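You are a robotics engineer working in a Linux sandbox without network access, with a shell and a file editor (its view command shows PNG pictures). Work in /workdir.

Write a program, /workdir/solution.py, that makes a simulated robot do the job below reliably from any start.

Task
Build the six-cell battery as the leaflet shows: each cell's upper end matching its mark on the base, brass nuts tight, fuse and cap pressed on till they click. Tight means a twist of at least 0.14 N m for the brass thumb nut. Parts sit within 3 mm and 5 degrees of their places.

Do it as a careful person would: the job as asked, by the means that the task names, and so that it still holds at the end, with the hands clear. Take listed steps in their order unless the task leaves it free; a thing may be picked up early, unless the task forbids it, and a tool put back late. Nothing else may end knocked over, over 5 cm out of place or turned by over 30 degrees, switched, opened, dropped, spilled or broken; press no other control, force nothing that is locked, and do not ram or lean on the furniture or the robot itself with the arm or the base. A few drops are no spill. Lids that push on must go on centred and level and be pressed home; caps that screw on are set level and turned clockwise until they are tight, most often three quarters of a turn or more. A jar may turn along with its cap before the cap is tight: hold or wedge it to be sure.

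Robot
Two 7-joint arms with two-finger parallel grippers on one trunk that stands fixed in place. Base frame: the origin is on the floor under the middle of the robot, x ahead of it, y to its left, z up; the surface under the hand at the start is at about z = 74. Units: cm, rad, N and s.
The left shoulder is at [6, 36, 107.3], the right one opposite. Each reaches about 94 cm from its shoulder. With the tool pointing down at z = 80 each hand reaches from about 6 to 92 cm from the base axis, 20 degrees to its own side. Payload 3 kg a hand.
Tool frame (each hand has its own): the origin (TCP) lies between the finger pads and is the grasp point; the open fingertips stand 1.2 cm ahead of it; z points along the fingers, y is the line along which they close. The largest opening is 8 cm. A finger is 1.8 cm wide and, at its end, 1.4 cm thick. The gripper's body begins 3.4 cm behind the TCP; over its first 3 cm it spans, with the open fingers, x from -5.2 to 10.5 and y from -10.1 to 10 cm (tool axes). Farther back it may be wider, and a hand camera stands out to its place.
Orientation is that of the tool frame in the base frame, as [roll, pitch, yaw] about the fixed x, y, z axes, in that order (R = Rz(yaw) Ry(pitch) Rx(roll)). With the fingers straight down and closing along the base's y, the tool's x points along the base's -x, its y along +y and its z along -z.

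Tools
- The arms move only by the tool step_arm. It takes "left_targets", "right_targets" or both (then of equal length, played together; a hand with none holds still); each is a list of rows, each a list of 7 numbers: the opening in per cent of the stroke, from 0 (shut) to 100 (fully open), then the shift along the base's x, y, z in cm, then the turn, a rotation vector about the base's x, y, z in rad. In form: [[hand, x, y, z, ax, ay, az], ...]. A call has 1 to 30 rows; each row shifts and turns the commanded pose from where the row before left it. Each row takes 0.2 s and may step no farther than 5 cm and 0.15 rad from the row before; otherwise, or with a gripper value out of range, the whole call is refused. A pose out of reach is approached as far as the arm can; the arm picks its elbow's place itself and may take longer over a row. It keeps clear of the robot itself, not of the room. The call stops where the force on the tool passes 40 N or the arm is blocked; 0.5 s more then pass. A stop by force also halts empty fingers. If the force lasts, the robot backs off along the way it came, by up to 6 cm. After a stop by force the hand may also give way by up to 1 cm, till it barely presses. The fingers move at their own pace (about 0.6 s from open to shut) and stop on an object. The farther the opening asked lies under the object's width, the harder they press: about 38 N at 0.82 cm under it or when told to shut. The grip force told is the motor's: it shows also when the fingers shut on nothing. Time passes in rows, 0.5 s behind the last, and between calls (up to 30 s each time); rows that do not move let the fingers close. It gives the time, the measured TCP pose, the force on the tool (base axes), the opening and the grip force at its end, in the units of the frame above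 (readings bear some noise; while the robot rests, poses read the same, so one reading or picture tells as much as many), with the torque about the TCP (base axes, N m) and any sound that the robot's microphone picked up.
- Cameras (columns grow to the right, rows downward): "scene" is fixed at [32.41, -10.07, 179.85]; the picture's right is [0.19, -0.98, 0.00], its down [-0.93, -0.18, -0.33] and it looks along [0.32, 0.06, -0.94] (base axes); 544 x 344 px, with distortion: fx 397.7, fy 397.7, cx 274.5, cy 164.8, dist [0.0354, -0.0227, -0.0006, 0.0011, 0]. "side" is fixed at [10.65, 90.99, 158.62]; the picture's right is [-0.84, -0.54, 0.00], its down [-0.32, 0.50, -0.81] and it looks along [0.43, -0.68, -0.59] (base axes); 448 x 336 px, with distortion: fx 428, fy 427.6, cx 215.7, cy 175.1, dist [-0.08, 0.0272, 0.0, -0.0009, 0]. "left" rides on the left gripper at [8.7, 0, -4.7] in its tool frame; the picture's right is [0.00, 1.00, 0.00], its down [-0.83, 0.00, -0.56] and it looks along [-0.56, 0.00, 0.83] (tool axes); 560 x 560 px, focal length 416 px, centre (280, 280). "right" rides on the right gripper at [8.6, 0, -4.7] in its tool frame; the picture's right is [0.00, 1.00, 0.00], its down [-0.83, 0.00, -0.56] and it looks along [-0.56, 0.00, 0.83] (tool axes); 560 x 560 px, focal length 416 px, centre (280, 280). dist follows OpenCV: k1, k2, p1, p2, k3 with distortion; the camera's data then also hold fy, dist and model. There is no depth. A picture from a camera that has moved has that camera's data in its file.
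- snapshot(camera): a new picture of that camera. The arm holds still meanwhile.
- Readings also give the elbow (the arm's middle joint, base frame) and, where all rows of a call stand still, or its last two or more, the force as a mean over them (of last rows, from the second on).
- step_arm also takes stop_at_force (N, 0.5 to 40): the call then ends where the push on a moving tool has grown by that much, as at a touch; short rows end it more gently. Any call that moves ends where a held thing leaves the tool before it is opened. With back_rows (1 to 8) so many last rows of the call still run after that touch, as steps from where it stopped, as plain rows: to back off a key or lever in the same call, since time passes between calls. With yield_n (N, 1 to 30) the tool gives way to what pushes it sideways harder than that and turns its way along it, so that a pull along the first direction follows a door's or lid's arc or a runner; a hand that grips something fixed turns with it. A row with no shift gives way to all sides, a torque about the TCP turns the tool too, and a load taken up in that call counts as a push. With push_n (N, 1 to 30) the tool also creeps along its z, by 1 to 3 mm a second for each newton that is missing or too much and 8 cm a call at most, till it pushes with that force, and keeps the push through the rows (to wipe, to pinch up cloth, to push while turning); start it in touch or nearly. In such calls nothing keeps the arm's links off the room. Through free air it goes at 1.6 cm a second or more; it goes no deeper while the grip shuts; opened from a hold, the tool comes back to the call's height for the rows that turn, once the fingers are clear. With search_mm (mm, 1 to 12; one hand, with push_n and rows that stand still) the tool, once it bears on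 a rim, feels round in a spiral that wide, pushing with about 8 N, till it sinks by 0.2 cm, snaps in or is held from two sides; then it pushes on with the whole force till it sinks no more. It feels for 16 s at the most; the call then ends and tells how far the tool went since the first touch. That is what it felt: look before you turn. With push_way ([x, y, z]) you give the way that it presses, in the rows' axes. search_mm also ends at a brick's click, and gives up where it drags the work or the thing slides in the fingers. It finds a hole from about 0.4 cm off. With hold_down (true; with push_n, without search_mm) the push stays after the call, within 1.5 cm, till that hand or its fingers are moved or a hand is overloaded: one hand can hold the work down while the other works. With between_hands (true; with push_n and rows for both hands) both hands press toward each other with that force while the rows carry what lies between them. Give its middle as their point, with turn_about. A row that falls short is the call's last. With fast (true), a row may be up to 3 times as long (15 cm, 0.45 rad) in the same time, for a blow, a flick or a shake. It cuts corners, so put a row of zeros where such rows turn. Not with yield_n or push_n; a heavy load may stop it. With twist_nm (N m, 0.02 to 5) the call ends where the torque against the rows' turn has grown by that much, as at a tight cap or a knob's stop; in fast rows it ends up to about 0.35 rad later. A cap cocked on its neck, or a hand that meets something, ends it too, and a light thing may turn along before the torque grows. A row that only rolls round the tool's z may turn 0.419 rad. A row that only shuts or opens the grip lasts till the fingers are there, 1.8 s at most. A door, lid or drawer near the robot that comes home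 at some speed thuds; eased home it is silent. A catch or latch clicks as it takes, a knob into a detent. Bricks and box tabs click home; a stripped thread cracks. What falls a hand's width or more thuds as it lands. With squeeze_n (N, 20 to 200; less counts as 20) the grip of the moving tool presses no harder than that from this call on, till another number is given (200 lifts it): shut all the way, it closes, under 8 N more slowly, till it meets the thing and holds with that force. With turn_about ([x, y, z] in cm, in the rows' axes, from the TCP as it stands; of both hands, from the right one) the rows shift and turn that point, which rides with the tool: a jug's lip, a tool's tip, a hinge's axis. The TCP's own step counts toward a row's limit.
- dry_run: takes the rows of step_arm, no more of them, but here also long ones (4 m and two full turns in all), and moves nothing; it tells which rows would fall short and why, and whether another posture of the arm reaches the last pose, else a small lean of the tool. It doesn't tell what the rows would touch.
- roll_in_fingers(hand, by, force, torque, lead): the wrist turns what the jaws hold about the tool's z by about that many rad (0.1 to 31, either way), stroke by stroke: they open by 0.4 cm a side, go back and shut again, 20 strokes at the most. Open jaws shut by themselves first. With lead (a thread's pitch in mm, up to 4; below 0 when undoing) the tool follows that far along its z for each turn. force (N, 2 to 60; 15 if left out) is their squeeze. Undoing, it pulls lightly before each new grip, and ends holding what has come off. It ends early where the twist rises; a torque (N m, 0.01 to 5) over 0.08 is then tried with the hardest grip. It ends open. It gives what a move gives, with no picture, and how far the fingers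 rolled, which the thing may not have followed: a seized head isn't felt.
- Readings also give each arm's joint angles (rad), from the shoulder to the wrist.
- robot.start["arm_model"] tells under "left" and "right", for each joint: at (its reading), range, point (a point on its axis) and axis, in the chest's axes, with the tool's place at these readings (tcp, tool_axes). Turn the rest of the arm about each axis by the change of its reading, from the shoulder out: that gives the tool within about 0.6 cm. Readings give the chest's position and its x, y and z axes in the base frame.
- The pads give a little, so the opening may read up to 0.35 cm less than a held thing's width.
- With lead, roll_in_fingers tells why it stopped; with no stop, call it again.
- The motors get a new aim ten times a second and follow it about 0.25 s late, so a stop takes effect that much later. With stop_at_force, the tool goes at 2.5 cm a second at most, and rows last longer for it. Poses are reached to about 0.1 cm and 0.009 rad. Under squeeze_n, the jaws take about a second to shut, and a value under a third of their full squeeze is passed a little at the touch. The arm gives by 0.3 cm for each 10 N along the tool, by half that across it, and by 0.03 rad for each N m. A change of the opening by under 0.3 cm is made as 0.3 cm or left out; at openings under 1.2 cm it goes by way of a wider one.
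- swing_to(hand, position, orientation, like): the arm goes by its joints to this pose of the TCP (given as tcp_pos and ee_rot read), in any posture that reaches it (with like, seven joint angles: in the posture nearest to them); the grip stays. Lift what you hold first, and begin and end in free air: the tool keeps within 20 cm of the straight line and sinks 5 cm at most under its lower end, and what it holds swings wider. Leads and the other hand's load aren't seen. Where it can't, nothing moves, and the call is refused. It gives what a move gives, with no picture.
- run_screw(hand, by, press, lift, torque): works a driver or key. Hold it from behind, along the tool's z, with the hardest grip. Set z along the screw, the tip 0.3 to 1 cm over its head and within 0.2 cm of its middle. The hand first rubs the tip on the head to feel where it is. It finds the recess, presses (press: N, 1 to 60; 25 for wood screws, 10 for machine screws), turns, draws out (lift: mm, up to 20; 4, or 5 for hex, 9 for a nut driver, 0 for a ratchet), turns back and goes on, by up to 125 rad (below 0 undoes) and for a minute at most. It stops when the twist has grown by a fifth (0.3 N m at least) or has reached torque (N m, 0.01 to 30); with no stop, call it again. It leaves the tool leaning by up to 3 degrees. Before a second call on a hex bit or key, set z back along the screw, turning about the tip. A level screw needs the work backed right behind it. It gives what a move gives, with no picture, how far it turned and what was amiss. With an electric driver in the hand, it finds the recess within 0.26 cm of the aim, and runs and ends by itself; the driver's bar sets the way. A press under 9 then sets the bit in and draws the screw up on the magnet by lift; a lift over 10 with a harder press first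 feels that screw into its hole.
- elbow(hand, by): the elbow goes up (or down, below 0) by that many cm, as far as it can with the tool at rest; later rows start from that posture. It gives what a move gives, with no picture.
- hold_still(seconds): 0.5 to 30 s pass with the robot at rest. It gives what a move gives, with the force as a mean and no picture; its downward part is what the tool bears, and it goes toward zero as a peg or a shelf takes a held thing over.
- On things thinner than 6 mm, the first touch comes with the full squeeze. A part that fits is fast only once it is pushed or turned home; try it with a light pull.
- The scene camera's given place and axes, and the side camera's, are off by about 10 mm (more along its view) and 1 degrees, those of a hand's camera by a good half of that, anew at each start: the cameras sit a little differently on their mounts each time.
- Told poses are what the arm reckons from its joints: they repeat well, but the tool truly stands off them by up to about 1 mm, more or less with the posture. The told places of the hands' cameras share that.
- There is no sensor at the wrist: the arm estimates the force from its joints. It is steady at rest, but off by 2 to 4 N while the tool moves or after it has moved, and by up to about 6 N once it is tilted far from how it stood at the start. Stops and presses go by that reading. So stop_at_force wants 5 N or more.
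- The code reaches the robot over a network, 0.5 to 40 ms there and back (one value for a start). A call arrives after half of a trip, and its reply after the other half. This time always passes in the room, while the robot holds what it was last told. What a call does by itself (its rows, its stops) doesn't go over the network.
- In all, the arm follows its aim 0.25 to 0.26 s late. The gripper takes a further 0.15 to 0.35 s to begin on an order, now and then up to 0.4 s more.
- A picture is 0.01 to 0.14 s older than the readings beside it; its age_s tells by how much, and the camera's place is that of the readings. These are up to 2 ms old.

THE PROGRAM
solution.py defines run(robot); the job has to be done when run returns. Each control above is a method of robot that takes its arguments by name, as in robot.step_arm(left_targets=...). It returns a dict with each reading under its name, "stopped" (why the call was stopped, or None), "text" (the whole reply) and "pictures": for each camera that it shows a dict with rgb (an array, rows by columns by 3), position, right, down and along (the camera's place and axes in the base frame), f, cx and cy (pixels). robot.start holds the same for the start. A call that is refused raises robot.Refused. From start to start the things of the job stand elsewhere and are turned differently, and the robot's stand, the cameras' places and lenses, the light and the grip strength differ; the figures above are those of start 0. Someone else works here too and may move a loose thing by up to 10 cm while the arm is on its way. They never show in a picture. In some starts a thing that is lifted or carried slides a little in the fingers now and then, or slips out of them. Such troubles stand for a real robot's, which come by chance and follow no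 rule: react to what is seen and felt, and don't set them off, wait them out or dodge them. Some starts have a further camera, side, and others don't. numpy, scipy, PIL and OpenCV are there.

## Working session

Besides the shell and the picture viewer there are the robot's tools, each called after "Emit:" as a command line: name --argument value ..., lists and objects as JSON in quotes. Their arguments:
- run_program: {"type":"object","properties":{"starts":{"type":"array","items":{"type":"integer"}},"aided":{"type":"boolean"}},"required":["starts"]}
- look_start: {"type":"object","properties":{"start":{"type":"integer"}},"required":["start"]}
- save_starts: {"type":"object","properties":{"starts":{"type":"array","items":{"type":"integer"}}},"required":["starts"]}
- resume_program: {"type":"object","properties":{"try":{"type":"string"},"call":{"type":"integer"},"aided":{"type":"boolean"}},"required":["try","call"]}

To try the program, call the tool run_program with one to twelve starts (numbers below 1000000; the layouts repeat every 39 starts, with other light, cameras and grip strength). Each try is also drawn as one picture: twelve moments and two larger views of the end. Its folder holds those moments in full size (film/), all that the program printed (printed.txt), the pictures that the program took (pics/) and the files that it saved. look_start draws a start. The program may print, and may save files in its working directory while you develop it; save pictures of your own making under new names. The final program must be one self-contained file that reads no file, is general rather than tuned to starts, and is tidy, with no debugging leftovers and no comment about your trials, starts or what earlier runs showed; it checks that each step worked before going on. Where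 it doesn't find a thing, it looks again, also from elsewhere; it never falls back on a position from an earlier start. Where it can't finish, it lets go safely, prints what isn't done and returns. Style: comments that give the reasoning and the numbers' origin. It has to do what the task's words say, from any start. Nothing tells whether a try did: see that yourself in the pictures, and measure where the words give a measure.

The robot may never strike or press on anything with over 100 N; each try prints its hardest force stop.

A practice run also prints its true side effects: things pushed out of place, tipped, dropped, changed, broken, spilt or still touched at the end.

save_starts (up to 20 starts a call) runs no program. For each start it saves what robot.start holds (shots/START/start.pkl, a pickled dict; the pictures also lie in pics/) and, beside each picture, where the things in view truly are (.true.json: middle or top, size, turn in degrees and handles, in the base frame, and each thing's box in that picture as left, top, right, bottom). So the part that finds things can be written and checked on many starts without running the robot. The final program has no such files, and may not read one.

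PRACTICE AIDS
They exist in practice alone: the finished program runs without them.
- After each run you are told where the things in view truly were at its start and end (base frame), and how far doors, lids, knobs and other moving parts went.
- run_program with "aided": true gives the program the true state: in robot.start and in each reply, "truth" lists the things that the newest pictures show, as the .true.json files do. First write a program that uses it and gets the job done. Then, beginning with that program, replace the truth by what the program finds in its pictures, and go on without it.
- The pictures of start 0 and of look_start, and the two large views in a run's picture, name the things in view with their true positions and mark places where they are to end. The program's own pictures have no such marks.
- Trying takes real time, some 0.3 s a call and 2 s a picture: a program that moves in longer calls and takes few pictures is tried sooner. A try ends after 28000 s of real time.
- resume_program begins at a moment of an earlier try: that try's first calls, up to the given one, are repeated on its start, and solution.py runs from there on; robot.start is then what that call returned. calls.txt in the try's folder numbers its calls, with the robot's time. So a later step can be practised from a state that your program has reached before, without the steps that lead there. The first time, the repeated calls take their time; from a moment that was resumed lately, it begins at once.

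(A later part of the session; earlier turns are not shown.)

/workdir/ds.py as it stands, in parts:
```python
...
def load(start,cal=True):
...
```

View /workdir/runs/057_start260/film.png

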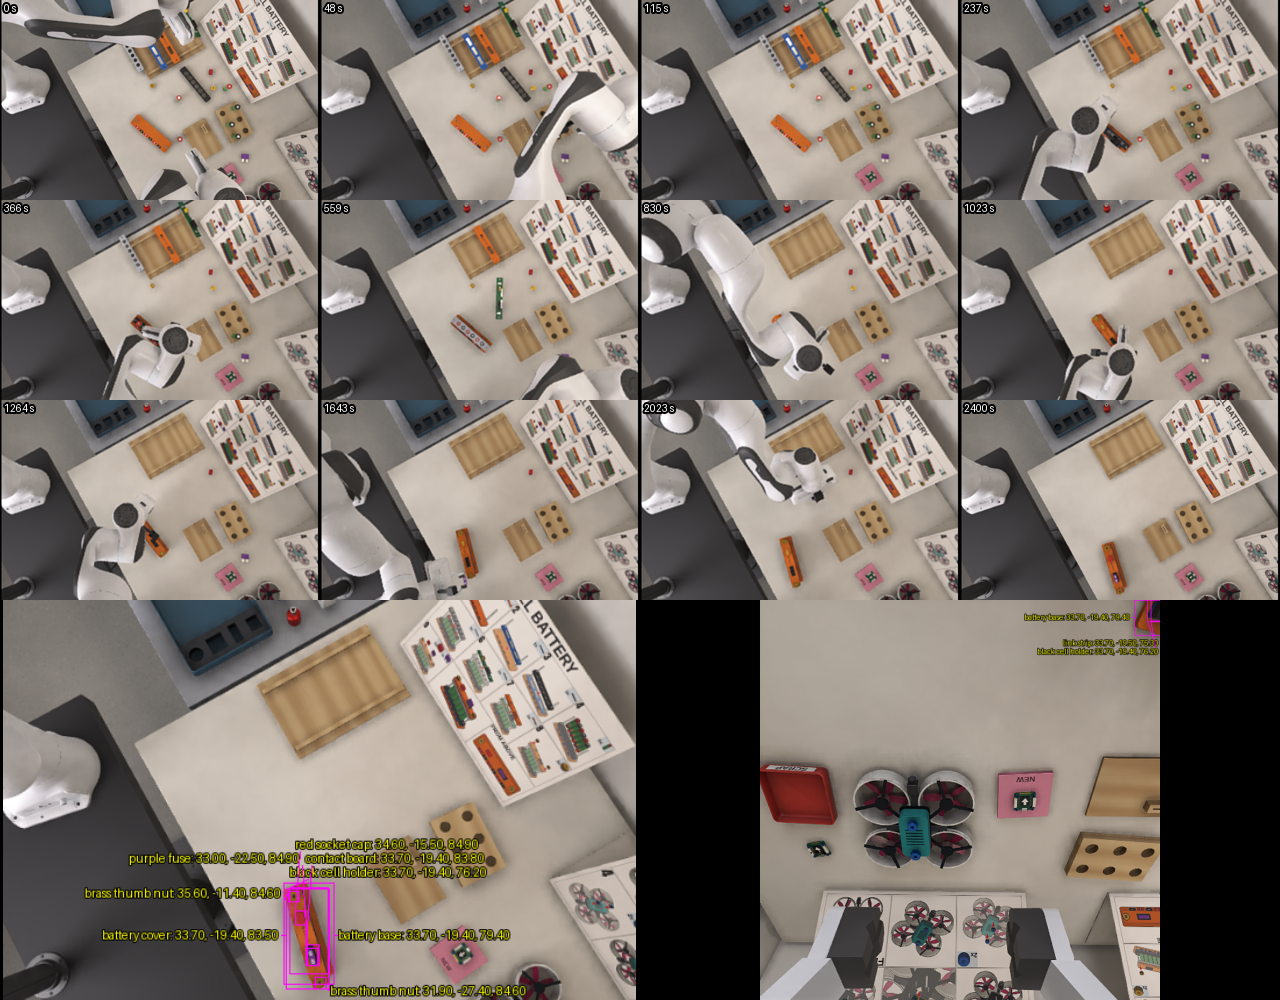

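```bash
cd /workdir && python3 - <<'EOF'
import glob,json,numpy as np
run='runs/057_start260'
calls=[l.split() for l in open(run+'/calls.txt')]
snap=[(int(c[0]),float(c[1])) for c in calls if c[3]=='snapshot']
fs=sorted(glob.glob(run+'/pics/*.png'),key=lambda f:int(f.split('/')[-1].split('_')[0]))
print(len(fs),len(snap), fs[:6], fs[-2:])
fs=fs[-len(snap):]
out=''
for f,(c,t) in zip(fs,snap):
    if t<740: continue
    j=json.load(open(f[:-3]+'json')); R=np.column_stack([j[k] for k in ('right','down','along')])
    # tool from camera
    a=-0.5975; Ry=np.array([[np.cos(a),0,np.sin(a)],[0,1,0],[-np.sin(a),0,np.cos(a)]]); Rz=np.array([[0,-1,0],[1,0,0],[0,0,1]])
    Rt=R@(Ry@Rz).T; p=np.array(j['position'])-Rt@np.array([8.572,0,-4.748])
    out+=f"{f.split('/')[-1][:-4].replace('_right','R').replace('_left','L')} {t:.0f}s {p[0]:.1f},{p[1]:.1f},{p[2]:.1f} | "
print(out)
EOF
```

```text
617 613 ['runs/057_start260/pics/000_scene.png', 'runs/057_start260/pics/000_left.png', 'runs/057_start260/pics/000_right.png', 'runs/057_start260/pics/000_side.png', 'runs/057_start260/pics/007_left.png', 'runs/057_start260/pics/009_left.png'] ['runs/057_start260/pics/2198_left.png', 'runs/057_start260/pics/2200_left.png']
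724L 741s 37.6,-11.3,89.5 | 727L 743s 46.7,-18.9,89.5 | 729L 744s 41.9,-15.1,87.5 | 732L 746s 42.0,-15.1,86.6 | 738L 752s 42.0,-15.2,86.1 | 742L 754s 46.5,-18.8,89.6 | 744L 755s 37.3,-11.2,89.6 | 746L 756s 41.8,-15.1,87.5 | 749L 758s 41.9,-15.1,86.5 | 757L 766s 42.0,-15.1,86.1 | 761L 768s 46.4,-19.0,89.6 | 763L 769s 37.1,-11.3,89.6 | 765L 770s 41.8,-15.2,87.5 | 768L 772s 41.8,-15.2,86.5 | 771L 776s 41.8,-15.2,85.8 | 775L 781s 41.9,-15.2,85.7 | 784L 797s 41.9,-15.2,85.7 | 792L 813s 41.9,-15.4,85.7 | 800L 829s 41.9,-15.5,85.6 | 805L 837s 36.4,-16.7,93.4 | 807L 838s 47.6,-12.9,93.4 | 812R 847s 67.3,-3.6,84.2 | 814R 848s 75.3,-3.7,84.5 | 818R 852s 71.6,-4.1,78.4 | 822R 857s 71.6,-4.0,78.9 | 825R 863s 42.5,-2.2,89.6 | 827R 864s 31.6,3.0,89.5 | 829R 866s 37.0,0.1,87.4 | 832R 868s 37.0,0.2,86.5 | 838R 875s 37.1,0.1,85.9 | 842R 880s 37.1,0.1,85.8 | 850R 896s 37.0,0.2,85.8 | 858R 912s 37.0,0.3,85.8 | 867R 930s 36.9,0.5,85.8 | 870R 936s 31.4,-1.5,93.6 | 872R 937s 43.0,1.8,93.6 | 874R 938s 42.9,1.7,93.7 | 876R 939s 31.2,-0.9,93.7 | 879R 942s 37.0,0.4,85.8 | 886R 954s 37.0,0.4,85.8 | 895R 971s 37.1,0.4,85.8 | 903R 989s 37.1,0.7,85.7 | 906R 995s 46.4,-14.4,93.7 | 908R 996s 34.7,-16.9,93.7 | 911R 999s 39.5,-15.7,86.0 | 918R 1009s 39.4,-15.7,85.9 | 926R 1024s 39.6,-15.8,85.8 | 933R 1037s 39.5,-15.7,85.8 | 940R 1046s 39.5,-15.8,85.6 | 947R 1061s 39.6,-15.9,85.7 | 954R 1070s 39.8,-15.9,85.6 | 961R 1076s 39.6,-15.9,85.6 | 965R 1079s 43.1,1.5,93.6 | 967R 1081s 31.3,-0.1,93.6 | 970R 1083s 36.8,0.2,85.5 | 977R 1093s 36.8,0.2,85.4 | 984R 1100s 36.8,0.2,85.6 | 991R 1106s 36.8,0.3,85.4 | 998R 1120s 36.7,0.3,85.4 | 1005R 1130s 36.7,0.3,85.5 | 1013R 1144s 36.6,0.2,85.5 | 1020R 1154s 36.6,0.2,85.5 | 1027R 1166s 36.6,0.1,85.5 | 1034R 1175s 36.7,0.2,85.5 | 1037R 1178s 33.8,-16.9,93.5 | 1039R 1179s 45.7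,-14.8,93.5 | 1041R 1181s 42.7,1.3,93.5 | 1043R 1182s 30.8,-0.8,93.6 | 1045R 1184s 33.6,-16.9,93.6 | 1047R 1185s 45.5,-14.9,93.6 | 1050R 1188s 39.6,-16.0,85.5 | 1058R 1200s 39.5,-16.0,85.4 | 1067R 1214s 39.5,-16.0,85.5 | 1076R 1223s 39.5,-16.0,85.5 | 1085R 1232s 39.5,-16.1,85.5 | 1092R 1237s 39.5,-16.1,85.6 | 1095R 1240s 30.7,-0.8,93.5 | 1097R 1241s 42.6,1.2,93.5 | 1100R 1245s 37.1,0.1,85.5 | 1107R 1258s 37.1,0.1,85.4 | 1117R 1271s 37.3,0.0,85.5 | 1126R 1280s 37.3,0.1,85.6 | 1135R 1289s 37.3,0.1,85.5 | 1142R 1294s 37.3,0.1,85.6 | 1146R 1298s 64.7,-33.3,84.5 | 1148R 1299s 71.3,-37.8,84.4 | 1152R 1304s 67.9,-35.2,78.3 | 1156R 1308s 67.9,-35.2,78.8 | 1160R 1313s 56.0,0.5,76.7 | 1168L 1325s 52.4,4.8,83.7 | 1170L 1326s 60.4,4.1,83.7 | 1174L 1330s 56.4,2.3,78.2 | 1179L 1335s 56.2,1.3,78.9 | 1182L 1340s 34.7,-5.6,89.3 | 1184L 1342s 36.5,-17.5,89.2 | 1186L 1348s 34.6,-10.8,88.6 | 1189L 1349s 34.6,-10.8,87.5 | 1194L 1355s 33.6,-10.5,86.5 | 1199L 1367s 39.5,-5.7,89.0 | 1201L 1369s 36.3,-16.8,89.3 | 1203L 1371s 35.6,-11.2,88.5 | 1206L 1372s 35.6,-11.2,87.6 | 1209L 1376s 35.5,-11.5,86.5 | 1213L 1380s 36.0,-17.3,89.4 | 1215L 1381s 39.2,-6.1,89.0 | 1217L 1384s 35.5,-11.4,88.6 | 1220L 1386s 35.5,-11.4,87.6 | 1223L 1390s 35.5,-11.5,86.5 | 1228L 1398s 56.1,-3.0,77.1 | 1235L 1403s 52.4,0.8,83.8 | 1237L 1404s 60.3,0.1,83.9 | 1241L 1409s 56.2,-2.0,78.4 | 1245L 1414s 56.1,-3.0,79.0 | 1248L 1420s 39.4,-6.2,89.0 | 1250L 1421s 36.1,-17.2,89.3 | 1252L 1425s 35.3,-12.0,88.5 | 1255L 1426s 35.3,-12.0,87.5 | 1260L 1435s 35.3,-12.0,86.5 | 1264L 1438s 35.4,-17.5,89.3 | 1266L 1439s 38.9,-6.7,89.0 | 1268L 1440s 34.9,-12.4,88.5 | 1271L 1442s 34.9,-12.4,87.5 | 1274L 1446s 35.0,-12.5,86.4 | 1278L 1449s 38.6,-7.3,89.0 | 1280L 1450s 35.1,-18.0,89.3 | 1282L 1454s 34.6,-13.3,88.6 | 1285L 1456s 34.6,-13.3,87.5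 | 1287L 1461s 34.7,-13.2,87.0 | 1292L 1468s 55.5,0.8,77.2 | 1298L 1473s 50.6,2.5,83.8 | 1300L 1474s 57.9,5.7,83.9 | 1305L 1479s 55.2,1.8,78.3 | 1309L 1484s 55.6,0.9,79.0 | 1312L 1493s 31.8,-6.1,89.0 | 1314L 1494s 28.8,-17.7,89.2 | 1316L 1496s 32.7,-12.6,88.6 | 1319L 1498s 32.8,-12.6,87.6 | 1323L 1502s 32.7,-12.6,86.5 | 1327L 1506s 31.9,-6.4,89.0 | 1329L 1507s 28.8,-18.0,89.2 | 1331L 1509s 32.5,-13.5,88.7 | 1334L 1511s 32.5,-13.4,87.6 | 1337L 1515s 32.6,-13.3,86.5 | 1341L 1518s 32.0,-7.0,89.0 | 1343L 1519s 28.9,-18.6,89.3 | 1345L 1521s 32.5,-14.0,88.6 | 1348L 1523s 32.5,-14.0,87.6 | 1352L 1527s 32.6,-14.0,87.3 | 1357L 1536s 54.1,-3.0,77.1 | 1363L 1540s 50.6,0.9,83.7 | 1365L 1541s 58.6,-0.0,83.8 | 1370L 1548s 54.4,-2.1,78.3 | 1374L 1553s 54.2,-3.0,79.0 | 1378L 1560s 31.8,-7.5,88.9 | 1380L 1562s 28.8,-19.1,89.0 | 1382L 1564s 32.5,-13.9,88.5 | 1385L 1566s 32.5,-13.9,87.4 | 1388L 1570s 32.4,-13.9,86.5 | 1392L 1573s 28.6,-19.1,89.0 | 1394L 1574s 31.7,-7.4,88.9 | 1396L 1575s 32.4,-14.2,88.5 | 1399L 1577s 32.3,-14.3,87.5 | 1403L 1582s 32.2,-14.2,86.5 | 1407L 1585s 31.8,-8.0,88.9 | 1409L 1587s 28.7,-19.6,89.2 | 1411L 1589s 32.3,-15.2,88.6 | 1414L 1591s 32.3,-15.2,87.5 | 1420L 1597s 32.2,-15.0,86.6 | 1425L 1606s 56.1,0.9,77.1 | 1431L 1610s 52.6,4.6,83.8 | 1433L 1611s 60.6,3.9,83.9 | 1438L 1618s 56.3,1.9,78.4 | 1442L 1623s 56.3,0.9,79.0 | 1445L 1630s 31.6,-8.8,88.9 | 1447L 1631s 28.5,-20.4,89.2 | 1449L 1633s 32.3,-15.2,88.6 | 1452L 1635s 32.4,-15.2,87.5 | 1455L 1639s 32.2,-15.1,86.5 | 1459L 1642s 31.7,-8.9,89.0 | 1462L 1643s 28.6,-20.4,89.1 | 1464L 1645s 32.3,-16.0,88.5 | 1467L 1647s 32.2,-16.0,87.5 | 1472L 1652s 32.2,-15.9,87.2 | 1476L 1655s 28.4,-20.9,89.2 | 1478L 1657s 31.6,-9.2,88.9 | 1480L 1658s 32.2,-15.7,88.5 | 1483L 1660s 32.2,-15.7,87.4 | 1485L 1662s 32.2,-15.7,86.5 | 1490L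 1671s 54.2,-3.0,77.1 | 1496L 1676s 50.6,0.9,83.9 | 1498L 1677s 58.6,0.2,83.9 | 1503L 1683s 54.4,-2.0,78.4 | 1507L 1688s 54.4,-2.9,79.0 | 1510L 1695s 31.8,-9.3,89.2 | 1512L 1696s 28.6,-20.9,89.3 | 1514L 1698s 32.3,-16.4,88.7 | 1517L 1700s 32.3,-16.5,87.6 | 1524L 1707s 32.0,-16.4,87.3 | 1528L 1709s 31.5,-10.2,89.3 | 1530L 1711s 28.2,-21.7,89.0 | 1532L 1713s 32.1,-16.5,88.7 | 1535L 1714s 32.1,-16.5,87.6 | 1540L 1720s 31.9,-16.4,86.7 | 1544L 1724s 28.4,-21.6,89.4 | 1546L 1725s 31.7,-10.0,89.4 | 1548L 1726s 32.2,-16.9,88.7 | 1551L 1728s 32.2,-16.9,87.7 | 1560L 1736s 32.2,-16.9,87.5 | 1566L 1746s 55.6,0.9,77.1 | 1572L 1750s 57.8,5.5,83.8 | 1574L 1751s 50.5,2.2,83.8 | 1578L 1757s 55.1,1.6,78.2 | 1582L 1762s 55.7,0.6,79.0 | 1585L 1768s 31.4,-10.5,88.8 | 1587L 1770s 28.3,-22.2,89.0 | 1589L 1772s 32.1,-16.9,88.4 | 1592L 1773s 32.1,-16.9,87.4 | 1595L 1776s 32.0,-16.8,86.9 | 1599L 1779s 31.3,-10.4,88.9 | 1601L 1780s 28.2,-22.0,88.9 | 1603L 1782s 32.0,-16.8,88.4 | 1606L 1784s 32.0,-16.8,87.4 | 1609L 1788s 31.9,-16.8,86.4 | 1613L 1791s 28.5,-22.0,89.1 | 1615L 1793s 31.4,-10.3,88.9 | 1617L 1794s 32.1,-17.2,88.5 | 1620L 1796s 32.1,-17.2,87.5 | 1625L 1802s 31.9,-17.3,86.4 | 1630L 1811s 59.8,0.7,77.1 | 1636L 1816s 55.0,2.4,83.8 | 1638L 1817s 62.5,5.4,83.9 | 1642L 1821s 59.6,1.7,78.3 | 1647L 1826s 60.1,0.7,79.0 | 1650L 1832s 31.4,-10.9,88.7 | 1652L 1834s 28.4,-22.5,88.8 | 1654L 1836s 32.3,-17.7,88.3 | 1657L 1838s 32.2,-17.7,87.3 | 1665L 1846s 31.9,-17.6,86.3 | 1669L 1849s 31.4,-11.4,88.6 | 1671L 1851s 28.3,-23.0,88.9 | 1673L 1853s 32.1,-18.2,88.4 | 1676L 1855s 32.1,-18.2,87.3 | 1679L 1858s 32.0,-18.1,86.7 | 1683L 1861s 28.3,-23.3,89.1 | 1685L 1862s 31.5,-11.7,88.7 | 1687L 1864s 32.2,-18.1,88.4 | 1690L 1865s 32.1,-18.1,87.3 | 1694L 1870s 32.0,-18.0,86.3 | 1699L 1879s 55.7,0.7,77.2 | 1705L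 1884s 50.7,2.7,83.9 | 1707L 1885s 58.0,5.8,83.9 | 1711L 1889s 55.3,1.9,78.3 | 1715L 1894s 55.7,1.1,79.1 | 1718L 1900s 31.5,-11.7,89.1 | 1720L 1902s 28.4,-23.3,89.2 | 1722L 1904s 32.3,-18.0,88.6 | 1725L 1906s 32.2,-18.0,87.6 | 1729L 1910s 32.0,-18.0,86.6 | 1733L 1914s 31.3,-11.7,89.0 | 1735L 1915s 28.2,-23.3,89.2 | 1737L 1919s 32.1,-18.1,88.6 | 1741L 1920s 32.1,-18.1,87.6 | 1747L 1929s 32.1,-18.1,86.6 | 1751L 1932s 31.6,-11.8,89.0 | 1753L 1934s 28.6,-23.5,89.3 | 1755L 1936s 32.2,-18.4,88.7 | 1758L 1937s 32.2,-18.4,87.6 | 1761L 1940s 32.3,-18.4,87.4 | 1766L 1949s 54.0,-3.0,77.2 | 1772L 1954s 58.3,0.1,83.8 | 1774L 1955s 50.3,0.9,83.9 | 1779L 1961s 54.1,-1.9,78.2 | 1783L 1966s 54.0,-2.9,79.0 | 1786L 1973s 31.3,-11.9,89.0 | 1788L 1974s 28.3,-23.5,89.2 | 1790L 1976s 32.0,-18.1,88.6 | 1793L 1978s 32.0,-18.2,87.5 | 1798L 1984s 32.0,-18.2,86.6 | 1802L 1987s 31.4,-11.9,89.1 | 1804L 1989s 28.4,-23.6,89.2 | 1806L 1991s 32.1,-18.8,88.7 | 1809L 1993s 32.1,-18.8,87.6 | 1814L 1998s 32.0,-18.7,86.6 | 1818L 2002s 31.5,-12.3,89.1 | 1820L 2003s 28.5,-24.1,89.2 | 1822L 2005s 32.0,-19.3,88.6 | 1825L 2007s 32.0,-19.3,87.7 | 1832L 2014s 32.0,-19.2,86.6 | 1838L 2023s 56.1,0.9,77.2 | 1844L 2028s 52.5,4.6,83.9 | 1846L 2028s 60.4,4.1,83.9 | 1851L 2035s 56.2,1.9,78.4 | 1855L 2040s 56.1,0.8,79.1 | 1858L 2047s 31.2,-12.7,89.1 | 1860L 2049s 28.3,-24.3,89.2 | 1862L 2051s 32.1,-19.4,88.7 | 1865L 2053s 32.1,-19.4,87.6 | 1868L 2056s 31.9,-19.5,86.5 | 1872L 2059s 31.3,-13.2,89.1 | 1874L 2060s 28.3,-24.9,89.2 | 1876L 2062s 32.1,-20.0,88.5 | 1879L 2064s 32.1,-20.0,87.5 | 1883L 2069s 32.0,-19.9,86.5 | 1887L 2072s 28.5,-25.2,89.0 | 1889L 2073s 31.3,-13.5,89.0 | 1891L 2074s 32.2,-19.9,88.5 | 1894L 2076s 32.2,-20.0,87.5 | 1899L 2082s 32.0,-19.9,86.4 | 1904L 2090s 54.0,-3.0,77.2 | 1910L 2095s 50.5,0.7,83.8 | 1912L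 2096s 58.4,0.4,83.8 | 1916L 2100s 54.2,-1.7,78.3 | 1920L 2105s 54.3,-2.8,79.0 | 1923L 2111s 31.4,-13.6,89.0 | 1925L 2112s 28.6,-25.3,89.2 | 1927L 2114s 32.3,-20.2,88.6 | 1930L 2116s 32.3,-20.2,87.6 | 1933L 2119s 32.1,-20.3,87.2 | 1937L 2122s 28.5,-25.5,89.2 | 1939L 2123s 31.3,-13.9,88.9 | 1941L 2125s 32.1,-20.2,88.5 | 1944L 2126s 32.1,-20.1,87.5 | 1949L 2131s 32.1,-20.2,86.6 | 1953L 2134s 31.4,-13.9,88.9 | 1955L 2135s 28.6,-25.5,89.4 | 1957L 2137s 32.1,-20.5,88.7 | 1960L 2139s 32.0,-20.7,87.6 | 1965L 2144s 32.2,-20.6,87.4 | 1970L 2152s 56.0,1.0,77.1 | 1976L 2157s 60.1,4.2,83.9 | 1978L 2158s 52.1,4.4,83.8 | 1983L 2164s 56.1,1.8,78.2 | 1987L 2169s 56.1,0.8,79.0 | 1990L 2176s 31.2,-14.2,88.9 | 1992L 2177s 28.4,-25.9,89.1 | 1994L 2180s 32.0,-20.5,88.5 | 1997L 2181s 32.0,-20.6,87.4 | 2001L 2186s 32.0,-20.5,86.5 | 2005L 2190s 28.4,-25.8,89.1 | 2007L 2191s 31.2,-14.1,89.0 | 2009L 2192s 32.1,-20.6,88.4 | 2012L 2194s 32.1,-20.6,87.4 | 2019L 2201s 32.0,-20.6,86.4 | 2023L 2205s 28.5,-25.9,89.2 | 2025L 2206s 31.4,-14.2,89.0 | 2027L 2207s 32.1,-20.7,88.4 | 2030L 2209s 32.2,-20.7,87.4 | 2036L 2215s 31.9,-20.9,86.4 | 2041L 2224s 54.0,-3.0,77.1 | 2048L 2231s 50.3,0.8,83.8 | 2050L 2232s 58.2,0.7,83.8 | 2054L 2235s 54.2,-1.6,78.3 | 2058L 2240s 54.3,-2.8,79.0 | 2062L 2247s 31.2,-14.4,89.1 | 2064L 2249s 28.4,-26.1,89.3 | 2066L 2252s 32.2,-21.4,88.7 | 2069L 2253s 32.2,-21.5,87.6 | 2072L 2256s 32.0,-21.5,87.3 | 2076L 2259s 31.1,-15.3,89.1 | 2078L 2260s 28.4,-26.9,89.3 | 2080L 2263s 32.1,-21.6,88.6 | 2083L 2264s 32.1,-21.6,87.6 | 2085L 2269s 32.1,-21.6,87.4 | 2089L 2272s 28.5,-26.7,89.3 | 2091L 2273s 31.2,-15.0,89.0 | 2093L 2274s 32.1,-21.4,88.7 | 2096L 2276s 32.1,-21.4,87.6 | 2101L 2282s 32.0,-21.5,86.6 | 2106L 2290s 56.2,1.1,77.1 | 2113L 2298s 52.5,4.7,83.9 | 2115L 2299s 60.4,4.4,83.9 | 2119L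 2302s 56.4,2.0,78.3 | 2123L 2307s 56.4,1.1,79.1 | 2126L 2315s 31.2,-14.9,89.1 | 2128L 2317s 28.6,-26.7,89.2 | 2130L 2320s 32.0,-22.0,88.7 | 2133L 2321s 32.1,-22.0,87.6 | 2141L 2330s 31.9,-22.2,86.5 | 2146L 2336s 34.5,-16.7,94.0 | 2148L 2337s 31.9,-28.4,94.0 | 2154L 2346s 31.9,-28.3,93.9 | 2156L 2348s 34.5,-16.6,93.9 | 2159L 2353s 72.0,-0.8,84.6 | 2161L 2354s 76.6,5.6,84.5 | 2165L 2358s 74.3,2.6,78.5 | 2169L 2363s 74.2,2.6,79.1 | 2173L 2368s 36.0,-9.6,89.7 | 2175L 2369s 33.4,-21.3,89.6 | 2177L 2371s 34.7,-15.5,87.6 | 2180L 2372s 34.7,-15.5,86.6 | 2186L 2378s 34.9,-15.4,85.8 | 2190L 2382s 36.0,-9.6,93.4 | 2192L 2383s 33.3,-21.3,93.4 | 2198L 2392s 33.4,-21.3,93.6 | 2200L 2393s 36.1,-9.6,93.5 | 
```

```bash
cd /workdir && python3 - <<'EOF'
import cv2,numpy as np,glob
run='runs/057_start260/pics/'
ns=[1182,1189,1194,1206,1209,1255,1260,1319,1323,1452,1455,2133]
out=[]
for n in ns:
    im=cv2.imread(glob.glob(run+f'{n}_*.png')[0])[160:560,80:480].copy(); cv2.putText(im,str(n),(3,16),0,0.6,(0,255,255),1); out.append(im)
cv2.imwrite('pics/a.png',np.vstack([np.hstack(out[k:k+4]) for k in range(0,12,4)]))
EOF
cat src/g_plan.py | sed -n 1,140p
```

```text
# ---------------------------------------------------------------------------
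# Planning: how to take a part, and how to hold the tool where it goes.
# Choices are ranked by costs, which are judgements and not measures: 0.1 is a matter of
# taste, 1 is a noticeable risk (as a lean of 30 degrees is), and 4 or more is a last resort.
# ---------------------------------------------------------------------------

def strip_holds(width, thickness):
    # Held 4 cm toward the camera, a strip has its near post under the camera's strut,
    # where the hand is highest, so it can be guided far down the posts.
    return [((x * np.cos(yaw), 0, thickness / 2), yaw + np.pi, width, thickness / 2 - 0.2, 0.1 * abs(x - 4))
            for x in (4, 3, 5.5, 7, 8.2, 1.5, 0, -2, -4, -6.5, -8.2) for yaw in (0, np.pi)]


ALL_ROUND = np.arange(24) * 15 * DEG
# Ways to hold each kind: the point between the pads, the tool's yaw, the width there, the
# least height of the fingertips over the part's underside, and a cost.
HOLDS = {
    BASE: [((x, 0, 8.5), yaw, 0.5, 7.8, 0) for x in (-POST_X, POST_X) for yaw in (np.pi / 2, -np.pi / 2)],
    LINK: strip_holds(2.8, 0.6), BLACK: strip_holds(2.8, 1.2), GREY: strip_holds(2.8, 1.2),
    COVER: strip_holds(3.2, 1.0),
    # The board is too thin for its edges; it is held by its fuse block, or else by its socket.
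    # By their ends, these can be taken even if the board has rolled over far.
    BOARD: [((x, 0, 1.0), k * np.pi / 2, widths[k % 2], 0.5, cost + (0.3 * (x * (1 - k) > 0), 2)[k % 2])
            for x, widths, cost in ((FUSE_X, (1.4, 3.6), 0), (SOCKET_X, (0.84, 1.6), 1.5)) for k in range(4)],
    # Held this high, a cell stands in its hole before the hand comes down to the posts.
    **{kind: [((0, 0, 6.1), yaw, 2.1, 5.2, 0) for yaw in ALL_ROUND] for kind in CELLS},
    NUT: [((0, 0, 0.75), yaw, 1.95, 0.18, 0) for yaw in ALL_ROUND],
    CAP: [((0, 0, 1.0), k * np.pi / 2, (1.35, 2.15)[k % 2], 0.5, (0.3, 0)[k % 2]) for k in range(4)],
    FUSE: [*[((0, -0.35, 0.45), yaw, 2.85, 0.13, 0) for yaw in (np.pi / 2, -np.pi / 2)],
           *[((0, 0, 0.45), yaw, 3.2, 0.13, 0.5) for yaw in (0, np.pi)]],
}
# Leans about the line of closing. Over the table the camera comes down at 25 degrees one way,
# the box on the hand's back at 45 the other way.
PITCHES = np.array([0, 8, -8, 15, -15, 23, -23, 31, -31, 39, -39, 48, -48]) * DEG
# Turns (about the tool's x and z) off a square grip; the jaws bring the part round as they shut.
SKEWS = np.array([(0, 0), (9, 0), (-9, 0), (17, 0), (-17, 0), (26, 0), (-26, 0), (0, 22), (0, -22),
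                  (12, 22), (12, -22), (-12, 22), (-12, -22)]) * DEG


def toppled_holds(kind, lie):
    """Holds for a toppled part, in its rest frame: across it, best at its top end, or from top to bottom.

    The latter may be off its middle, for what has rolled up against something.
    A strip is held toward one end, which leaves the other end for the other hand."""
    if kind.long:
        holds = []
        for x in (-6.5, SOCKET_X) if kind is BOARD else (-6.5, -4, 4, 6.5):
            section = apply(lie, kind.surface[np.abs(kind.surface[:, 0] - x) < 0.7])
            middle, (_, width, height) = (section.min(0) + section.max(0)) / 2, np.ptp(section, axis=0)
            floor = max(middle[2] - 0.6, min(middle[2] - 0.2, 0.4))
            holds += [(middle, yaw, width, floor, 0.1 * abs(x)) for yaw in (0, np.pi) if width > 0.5]
        return holds
    length, width, height = np.ptp(apply(lie, kind.corners), axis=0)
    floor = max(height / 2 - 0.8, 0.1)
    places = ((2.5, 0), (0, 1), (-2.5, 1.2)) if kind in CELLS else ((0, 0),)
    return [*[((x, 0, height / 2), yaw, width, floor, cost) for x, cost in places for yaw in (0, np.pi)],
            *[((0, y, height / 2), yaw, length, floor, (kind in CELLS) + 2 * abs(y))
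              for y in (0, 0.4 * width, -0.4 * width) for yaw in (np.pi / 2, -np.pi / 2)]]


class Grasp:
    """One way to take a part: the tool's pose, and the part's pose in the shut jaws."""

    def __init__(self, part, hold, pitch, skew):
        point, yaw, self.width, floor, cost = hold
        self.part, self.square = part, not skew.any()
        lie = part.kind.lie(part.pose)
        # The lower corner of a fingertip, 0.9 from its middle, just keeps its height.
        ahead = TIP - (point[2] - floor - 0.9 * abs(np.sin(pitch))) / np.cos(pitch)
        centred = inverse(lie) @ pose(point, tool_axes(yaw, lean_toward(yaw, pitch)))
        self.opening = min(self.width + 1.2 + 1.5 * abs(skew[1]), STROKE)
        tool = part.pose @ centred @ pose(axes=turn((skew[0], 0, skew[1]))) @ pose((0, 0, -ahead))
        # A finger that dips beside the part has to stay over what the part rests on.
        rests_on = max(apply(part.pose, part.kind.corners)[:, 2].min(), TABLE - 0.1) + 0.05
        lowest = apply(tool, finger_points(self.opening))[:, 2].min()
        shallow = max(rests_on - lowest, 0) / max(-tool[2, 2], 0.3)
        self.tool = tool @ pose((0, 0, -shallow))
        self.held = inverse(centred @ pose((0, 0, -ahead - shallow)))
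        self.bite, self.tips = point[2] * 2 - floor - shallow, apply(self.tool, [(0, y, TIP) for y in (-2, 2)])
        self.cost = cost + 2 * lean_of(tool) + 4 * np.abs(skew).sum() + 2 * shallow
        if toppled(lie) and not part.kind.long:
            # What counts more is the tool's lean after a quarter turn toward upright; 75 degrees is too much.
            self.cost += 6 * min(lean_of(centred) - tilt_of(lie) + np.pi / 2, 75 * DEG) - 1.5 * lean_of(tool) - 5


def grasps(part, skewed):
    """Square grasps, or skewed ones, that leave the pads at least 3 mm of the part."""
    kind = BASE if part.kind in BUILT else part.kind
    if kind in (BASE, *CELLS) and skewed:
        return []
    skews = SKEWS[1:None if kind in (CAP, FUSE) else 7] if skewed else SKEWS[:1]
    holds = toppled_holds(kind, kind.lie(part.pose)) if toppled(part.pose) else HOLDS[kind]
    found = [Grasp(part, hold, pitch, skew) for hold in holds for skew in skews
             for pitch in PITCHES[:1 if kind is BASE else None]]
    return [grasp for grasp in found if grasp.bite > 0.3]


def crowding(relief, tool, opening):
    """A cost for how near the hand comes to things; None if it would touch a known one."""
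    hand, fingers = apply(tool, HAND), apply(tool, finger_points(opening))
    if headroom(relief.narrow, hand) < 0.3 or headroom(relief.narrow, fingers) < -0.15:
        return None
    room = headroom(relief.wide, hand)
    return (0.5 * np.clip(1.2 - room, 0, 1) + 4 * (room < 0.3) + 0.3 * (headroom(relief.wide, fingers) < -0.15)
            + 1.5 * np.clip(0.5 - headroom(relief.clutter, hand), 0, 2.5)
            + 1.5 * np.clip(-0.2 - headroom(relief.clutter, fingers), 0, 1.5))


def strain(arm, tool):
    """A cost for how near a pose is to the ends of the arm's reach and of its wrist's turn."""
    cramped = max(33 - distance(tool[:2, 3], arm.shoulder[:2]), 0)
    return 0.1 * (max(4 - arm.reach_left(tool), 0) + cramped) + 0.15 * (arm.wrist_turn(tool) / np.pi * 2) ** 2


class Step:
    """A part's place on the battery; heights are its underside's, over the base's underside.

    It meets the battery at mouth, is on its way in once it is bite lower, and ends at seat.
    force is what that may take."""

    def __init__(self, kind, x, mouth, bite, seat, force):
        self.kind, self.x, self.mouth, self.bite, self.seat, self.force = kind, x, mouth, bite, seat, force
        self.upright = FUSE_UP if kind is FUSE else np.eye(4)
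        shape = [Prism('purple', 2.85, 0.84, 0, 1.95, 0.05)] if kind is FUSE else kind.shape
        self.shape = [prism.moved(x, seat) for prism in shape]

    def place(self, battery, z, spin=0.0):
        """The part's pose at a height. It stays level: a fitted lean is mostly the fit's error."""
        return level(apply(battery, (self.x, 0, z)), yaw_of(battery) + spin) @ self.upright

    def feet(self, where):
        """The points of the part's underside that have to be right: its holes, or its middle."""
        return apply(where @ inverse(self.upright), np.outer((-1, 1), EX) * (POST_X if self.kind.long else 0.3))

    def spins(self, arm, battery, held):
        """The turns about the upright at which the part may go on."""
        if self.kind in (BOARD, COVER):
            return [0.0]
        tool = self.place(battery, self.mouth) @ inverse(held)
        if self.kind is NUT:
```

View /workdir/pics/a.png

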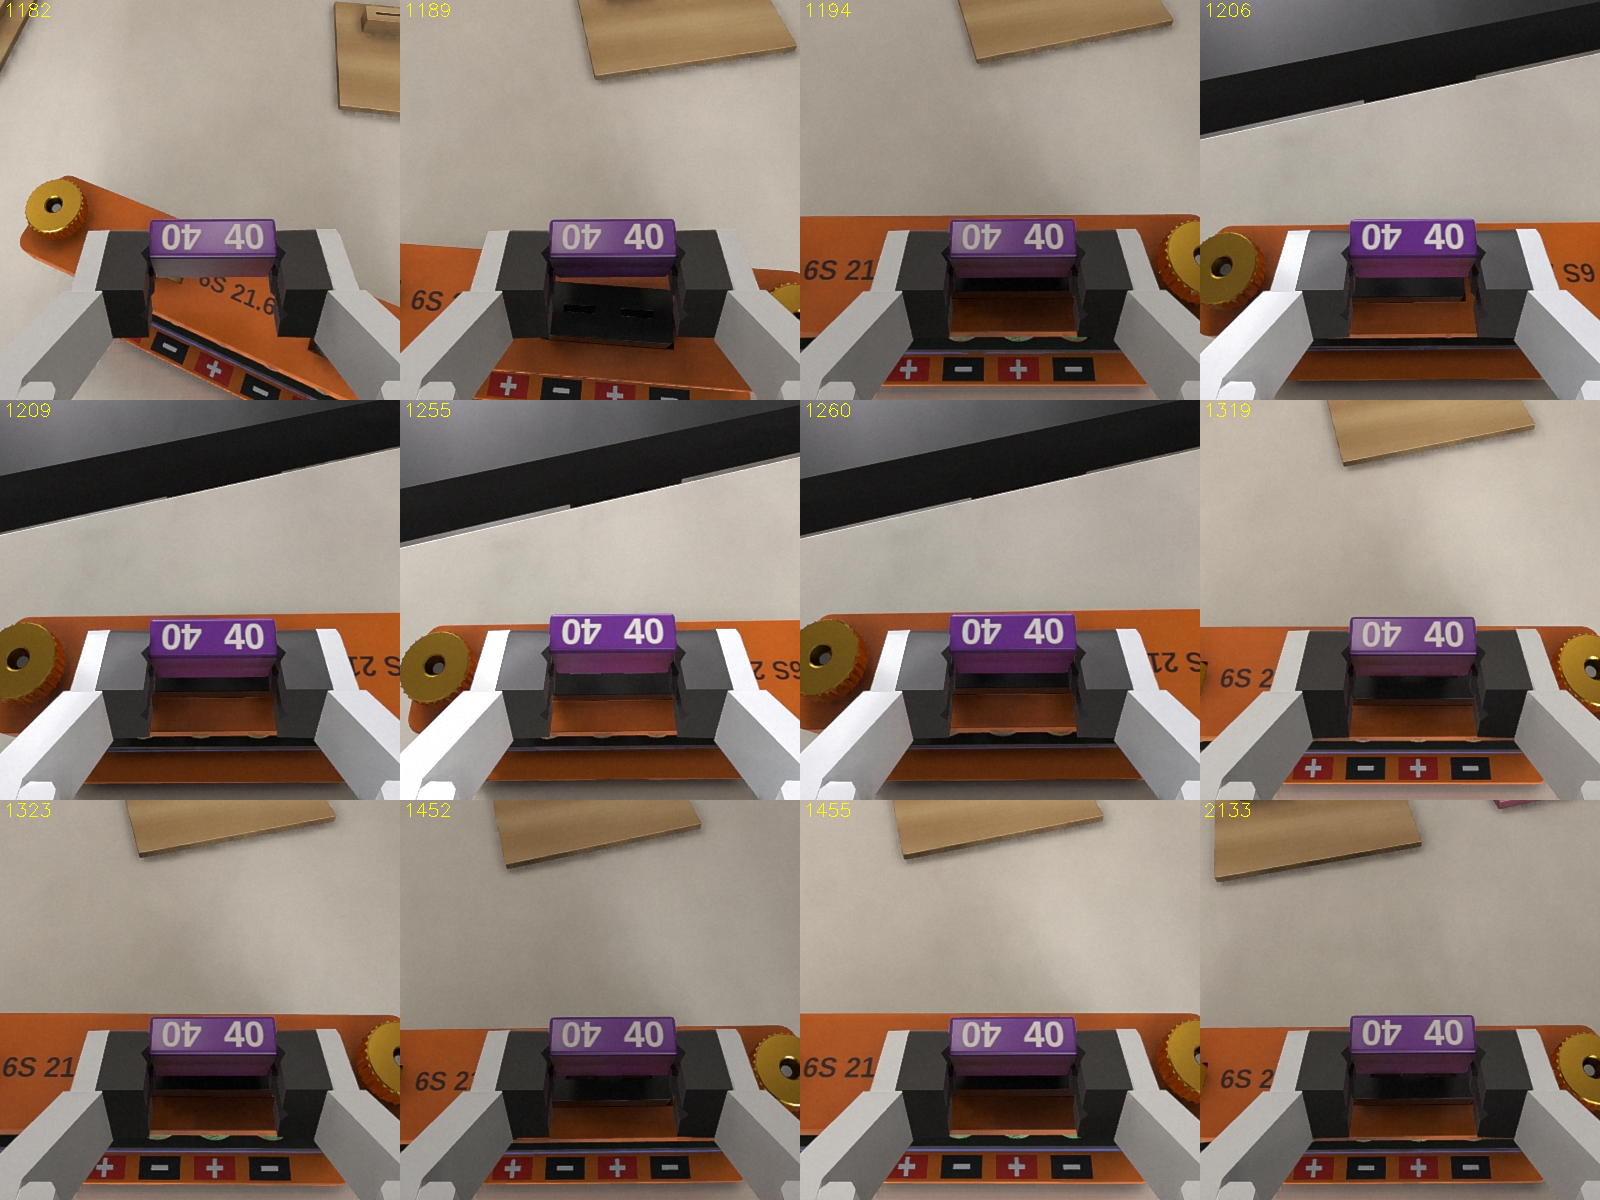

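```bash
cd /workdir && sed -n 140,400p src/g_plan.py
```

```text
        if self.kind is NUT:
            # As far anticlockwise as the wrist goes, ready for the first stroke.
            return [150 * DEG - arm.wrist_turn(tool)]
        # The fingers that hold a cell have to stand across the row.
        spin = yaw_of(battery) + np.pi / 2 - np.arctan2(tool[1, 1], tool[0, 1]) if self.kind in CELLS else 0.0
        return [spin, spin + np.pi]


# The leaflet's order. The base's marks read + - + - + - along x, and the board's socket and
# the cover's small window go to the + end. Seats follow from the parts' thicknesses.
MARKS = (PLUS, MINUS) * 3
STEPS = [Step(LINK, 0, POST_TOP, 0.6, 1.0, 7), Step(BLACK, 0, POST_TOP, 0.6, 1.6, 7),
         *[Step(kind, x, 2.8, 0.6, 1.6, 12) for kind, x in zip(MARKS, CELL_X)],
         Step(GREY, 0, POST_TOP, 0.6, 7.6, 8), Step(BOARD, 0, POST_TOP, 0.6, 8.8, 7),
         Step(COVER, 0, POST_TOP, 0.6, 9.0, 7),
         *[Step(NUT, x, POST_TOP, 0.15, NUT_SEAT, 12) for x in (POST_X, -POST_X)],
         Step(FUSE, FUSE_X, 11.7, 0.6, 10.5, 14), Step(CAP, SOCKET_X, 10.8, 0.2, 10.1, 10)]
# The battery after so many steps.
BUILT = [BASE]
for next_step in STEPS:
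    # From above, it is the cover that gives the battery away, once that is on.
    BUILT.append(Kind('base', BUILT[-1].shape + next_step.shape, 1, floor=0.25,
                      sign=len(BUILT[-1].shape) if next_step.kind is COVER else BUILT[-1].sign))


def puts(arm, held, step, battery, relief):
    """(cost, spin, height of release) for all clear ways to put a held part on, cheapest first."""
    found = []
    for spin in step.spins(arm, battery, held):
        tool = step.place(battery, step.seat, spin) @ inverse(held)
        # A nut is turned by the wrist, so it needs upright fingers; a fuse lay flat, so it can't have them.
        if abs(tool[2, 1]) > 0.12 or lean_of(tool) > {NUT: 4, FUSE: 72}.get(step.kind, 25) * DEG:
            continue
        # Only with the camera on top are the fuse's blades and its slots both seen edge on.
        if step.kind is FUSE and tool[2, 0] < 0:
            continue
        # The two lowest strips may be let go early: the posts guide them the rest of the way.
        early = max(0.3 - headroom(relief.wide, apply(tool, HAND)), 0)
        ends = [tool, step.place(battery, step.mouth + 2, spin) @ inverse(held)]
        if early > (5 if step.kind in (LINK, BLACK) else 0):
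            continue
        # The cap's catch begins 2.5 mm over its seat; a click from there would lock it that high.
        early += 0.25 * (step.kind is CAP)
        if all(map(arm.might_reach, ends)) and arm.wrist_clear(relief, tool):
            lean = 0 if step.kind is FUSE else lean_of(tool)
            found.append((0.4 * early + lean + strain(arm, tool), spin, step.seat + early))
    return sorted(found)


def restings(kind, held, opening):
    """(lie, tool pose in the rest frame) for the ways to set a held part down, most upright first.

    The tool leans about its line of closing as far as the table lets it. What is then less than
    30 degrees short of a side falls onto that side; a tall cell has to stand straight."""
    found = {}
    for pitch in np.arange(-70, 71) * DEG:
        tool = pose(axes=tool_axes(0, lean_toward(0, pitch)))
        low = apply(tool, np.vstack([apply(held, kind.corners), finger_points(opening)]))[:, 2].min()
        tool = shifted(tool, -low * EZ)
        flat = kind.flat(tool @ held, 0)
        askew, rank = tilt_of(kind.rest_frame(tool @ held)), round(tilt_of(flat) / np.pi * 2)
        if apply(tool, HAND)[:, 2].min() > 0.4 and askew < (6 if kind in CELLS else 30) * DEG:
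            option = askew + 0.01 * abs(pitch), kind.lie(flat), inverse(kind.rest_frame(flat)) @ tool
            found[rank] = min(found.get(rank, option), option, key=lambda option: option[0])
    return [found[rank][1:] for rank in sorted(found) if rank < 2 or kind.long]


def meeting(giver):
    """(giver's tool pose, the other hand's grasp) for passing a strip on so that it is held from its top.

    The hands meet high over the table's middle, with the strip pointing away from the robot."""
    kind, taker, options = giver.load.kind, giver.other, []
    for yaw, roll in itertools.product((0, np.pi), np.arange(8) * np.pi / 4):
        part = Part(kind, level((48, 0, 100), yaw) @ pose(axes=turn(roll * EX)) @ pose(-kind.middle))
        giving = part.pose @ inverse(giver.held)
        own = cKDTree(apply(giving, np.vstack([HAND, finger_points(giver.width + 1.3)])))
        for hold in HOLDS[kind]:
            grasp = Grasp(Part(kind, pose(90 * EZ)), hold, 0, np.zeros(2))
            grasp.part, grasp.tool = part, part.pose @ inverse(grasp.held)
            hands = (giver, giving), (taker, grasp.tool)
            # Each hand points toward the other one's side, and stays 1.5 cm from it.
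            if (all(arm.sign * tool[1, 2] < -0.3 and arm.might_reach(tool) for arm, tool in hands)
                    and own.query(apply(grasp.tool, np.vstack([HAND, finger_points(grasp.width + 2)])))[0].min() > 1.5):
                near = max(8 - distance(giving[:3, 3], grasp.tool[:3, 3]), 0)
                options.append((hold[-1] + near + sum(lean_of(tool) ** 2 + 0.2 * tool[0, 0] for _, tool in hands),
                                giving, grasp))
    return next((option[1:] for option in sorted(options, key=lambda option: option[0])[:6]
                 if giver.reaches(option[1]) and taker.reaches(option[2].tool)), None)


class Bench:
    """What is known to lie where, and the choices that follow from it."""

    # Setting a part down and taking it again is worth about this much in the costs above.
    DETOUR = 2.0

    def __init__(self, arms):
        self.arms, self.room, self.battery, self.loose = arms, None, None, []
        # The fingertips' places in grasps that came to nothing, and finds that a close look disproved.
        self.blocked, self.decoys = [], []
        self.setbacks = 0

    def setback(self, grasp, why):
        """Note a grasp that came to nothing, so that another is preferred next time. Gives the trouble."""
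        self.blocked += list(grasp.tips)
        self.setbacks += 1
        return Trouble(why)

    def relief(self, without=None):
        return Relief(self.room, [part for part in (self.battery, *self.loose) if part is not without])

    def hiding(self, part):
        return hiding([other for other in (self.battery, *self.loose) if other is not part], part.middle)

    def picks(self, part, relief, skewed):
        """(cost, arm, grasp) for all clear ways to take a part, cheapest first."""
        found = []
        for grasp in grasps(part, skewed):
            able = [arm for arm in self.arms if arm.might_reach(grasp.tool)]
            # The last 3 cm go along the fingers, so that stretch is checked at both ends.
            if able and crowding(relief, grasp.tool @ pose((0, 0, -3)), grasp.opening) is not None:
                cost = crowding(relief, grasp.tool, grasp.opening)
                if cost is not None:
                    cost += sum(np.exp(-np.linalg.norm(grasp.tips - place, axis=1).min() / 2) for place in self.blocked)
                    sight = np.linspace(part.middle + EZ, apply(grasp.tool, CAMERA[:3, 3] - 5 * EZ), 20)
                    cost += 1.5 * (headroom(relief.narrow, sight) < 0)
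                    found += [(grasp.cost + cost + strain(arm, grasp.tool), arm, grasp) for arm in able]
        return sorted(found, key=lambda pick: pick[0])

    def any_pick(self, part, relief):
        """The cheapest way to take a part that the robot's dry run allows, or None."""
        found = self.picks(part, relief, False)
        if not found or found[0][0] > 1.5:
            found = sorted(found + self.picks(part, relief, True), key=lambda pick: pick[0])
        return next((pick for pick in found[:12] if pick[1].reaches(pick[2].tool)), None)

    def direct_pick(self, part, step, without, tries=8):
        """The same, among the ways that let the part go straight on to its place."""
        relief, ways = self.relief(without), []
        for cost, arm, grasp in self.picks(part, relief, False):
            for more, spin, height in puts(arm, grasp.held, step, self.battery.pose, relief):
                goal = step.place(self.battery.pose, height, spin) @ inverse(grasp.held)
                ways.append((cost + more, arm, grasp, goal))
        return next((way[:3] for way in sorted(ways, key=lambda way: way[0])[:tries]
                     if way[1].reaches(way[2].tool, shifted(way[3], 5 * EZ), way[3])), None)

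    def next_pick(self, step, parts):
        """The best way to take one of the parts, or else to take something that is in its way."""
        options = [self.direct_pick(part, step, part) for part in parts if step]
        options = [option for option in options if option]
        if min([option[0] for option in options], default=9) > self.DETOUR:
            others = filter(None, [self.any_pick(part, self.relief(part)) for part in parts])
            options += [(cost + self.DETOUR, arm, grasp) for cost, arm, grasp in others]
        if min([option[0] for option in options], default=9) > 2 * self.DETOUR:
            options += [option for part in parts for option in self.clearing_picks(part)]
        return min(options, key=lambda option: option[0], default=None)

    def clearing_picks(self, part):
        """Ways to take a neighbour that keeps the hand from a part."""
        near = {other: Relief(self.room, [other]) for other in self.loose
                if other is not part and other.gap(part.middle) < 18}
        fixed = Relief(self.room, [self.battery] * (part is not self.battery))
        ways = []
        for cost, _, grasp in [*self.picks(part, fixed, False)[:60], *self.picks(part, fixed, True)[:60]]:
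            blockers = [other for other, relief in near.items() if crowding(relief, grasp.tool, grasp.opening) is None]
            if blockers:
                ways.append((cost + 1.5 * self.DETOUR * len(blockers), blockers))
        tried = []
        for cost, blockers in sorted(ways, key=lambda way: way[0]):
            for other in blockers:
                if other not in tried:
                    tried.append(other)
                    pick = self.any_pick(other, self.relief(other))
                    if pick:
                        return [(cost + pick[0], *pick[1:])]
        return []

    def best_drag(self, part):
        """(cost, arm, tool pose, shift) for drawing a part to where it can be taken, or None.

        The shut fingertips bear on its top, so the hand may stand at any turn, and needs no room beside it.
        They lean a little, as their edges grip better than their flat ends."""
        if part.kind in CELLS and not toppled(part.pose):
            return None
        relief, points = self.relief(part), part.points
        touches = []
        for x, yaw, pitch in itertools.product((0, 5, -5)[:3 if part.kind.long else 1], ALL_ROUND, PITCHES[1:]):
            place = apply(part.pose, part.kind.middle + x * EX)
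            place[2] = points[np.linalg.norm(points[:, :2] - place[:2], axis=1) < 1.2, 2].max()
            axes = tool_axes(yaw, lean_toward(yaw, pitch))
            tool = pose(place - axes @ (0.9 * np.sign(pitch), 0, TIP), axes)
            cost = crowding(relief, tool, 0)
            if cost is not None:
                touches += [(cost + abs(pitch) + 0.1 * abs(x) + strain(arm, tool), arm, tool)
                            for arm in self.arms if arm.might_reach(tool)]
        touches.sort(key=lambda touch: touch[0])
        ways = []
        for bearing, length in itertools.product(ALL_ROUND[::2], (3, 6, 10)):
            shift = length * np.array([np.cos(bearing), np.sin(bearing), 0])
            # Its first centimetre aside, the way has to be no higher than what the part lies on.
            swept = (points[::8] * (1, 1, 0) + np.linspace(shift / length, shift, length)[:, None]).reshape(-1, 3)
            swept[:, 2] = points[:, 2].min() + 0.3
            if headroom(relief.narrow, swept) > 0:
                in_the_way = np.mean(relief.clutter[map_cells(swept)] > swept[:, 2] - TABLE)
                ways.append((0.1 * length + 10 * in_the_way, shift))
        best = np.inf,
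        for cost, shift in sorted(ways, key=lambda way: way[0]):
            pick = cost < best[0] - 1 and self.picks(Part(part.kind, shifted(part.pose, shift)), relief, False)
            for more, arm, tool in touches[:40] if pick else ():
                end = shifted(tool, shift)
                total = cost + pick[0][0] + more
                if total < best[0] and crowding(relief, end, 0) is not None and arm.reaches(tool, end):
                    best = total, arm, tool, shift
        return best if best[0] < np.inf else None

    def best_put(self, arm, step):
        """(spin, height of release) for the part in the hand, or None if it can't go on as it is held."""
        for _, spin, height in puts(arm, arm.held, step, self.battery.pose, self.relief(arm.load)):
            goal = step.place(self.battery.pose, height, spin) @ inverse(arm.held)
            if arm.reaches(shifted(goal, 5 * EZ), goal):
                return spin, height
        return None

    def best_spot(self, arm, part, lie, resting, opening, first_cost, judge, cramped=False):
        """(cost, tool pose) for setting a part down on the bare table, or None.

        first_cost rates a spot quickly; judge, which is slow, rates the part lying there.
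        cramped leaves less room round the part, and goes beyond the middle that both hands reach well."""
        relief = self.relief(part)
        taken = cv2.dilate(((relief.narrow > 0) | ~self.room.bare).astype(np.uint8), disc(0.6 if cramped else 1.5))
        footprint = apply(lie, part.kind.surface[::len(part.kind.surface) // 150])
        options = []
        xs, ys = ((36, 78), (-40, 37)) if cramped else ((40, 74), (-30, 27))
        for x, y in itertools.product(np.arange(*xs, 2.0), np.arange(*ys, 2.0)):
            here = []
            for yaw in yaw_of(part.pose) + np.arange(12) * 30 * DEG:
                spot = level((x, y, TABLE), yaw)
                tool = spot @ resting
                if not taken[map_cells(apply(spot, footprint))].any() and arm.might_reach(tool):
                    cost = crowding(relief, tool, opening)
                    if cost is not None and arm.wrist_clear(relief, tool):
                        lying = Part(part.kind, spot @ lie)
                        here.append((cost + strain(arm, tool) + first_cost(lying), tool, lying))
            options += sorted(here, key=lambda option: option[0])[:None if part.kind.alike or toppled(lie) else 1]
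        best = np.inf, None
        for cost, tool, lying in sorted(options, key=lambda option: option[0])[:60]:
            # Good enough is good enough: each judgement takes a few dry runs.
            if cost + 1.0 > best[0]:
                break
            cost += judge(lying)
            if cost < best[0] and arm.reaches(shifted(tool, 8 * EZ), tool):
                best = cost, tool
        return None if best[1] is None else best

    def staging_spot(self, arm, step):
        """Where to set the part in the hand down: ready for this step, or else out of the way."""
        part = arm.load
        others = [cKDTree(other.points[::20, :2]) for other in (self.battery, *self.loose) if other is not part]
        finished = Relief(self.room, [Part(BUILT[-1], self.battery.pose), *[p for p in self.loose if p is not part]])
        wanted = step and part.kind is step.kind
```

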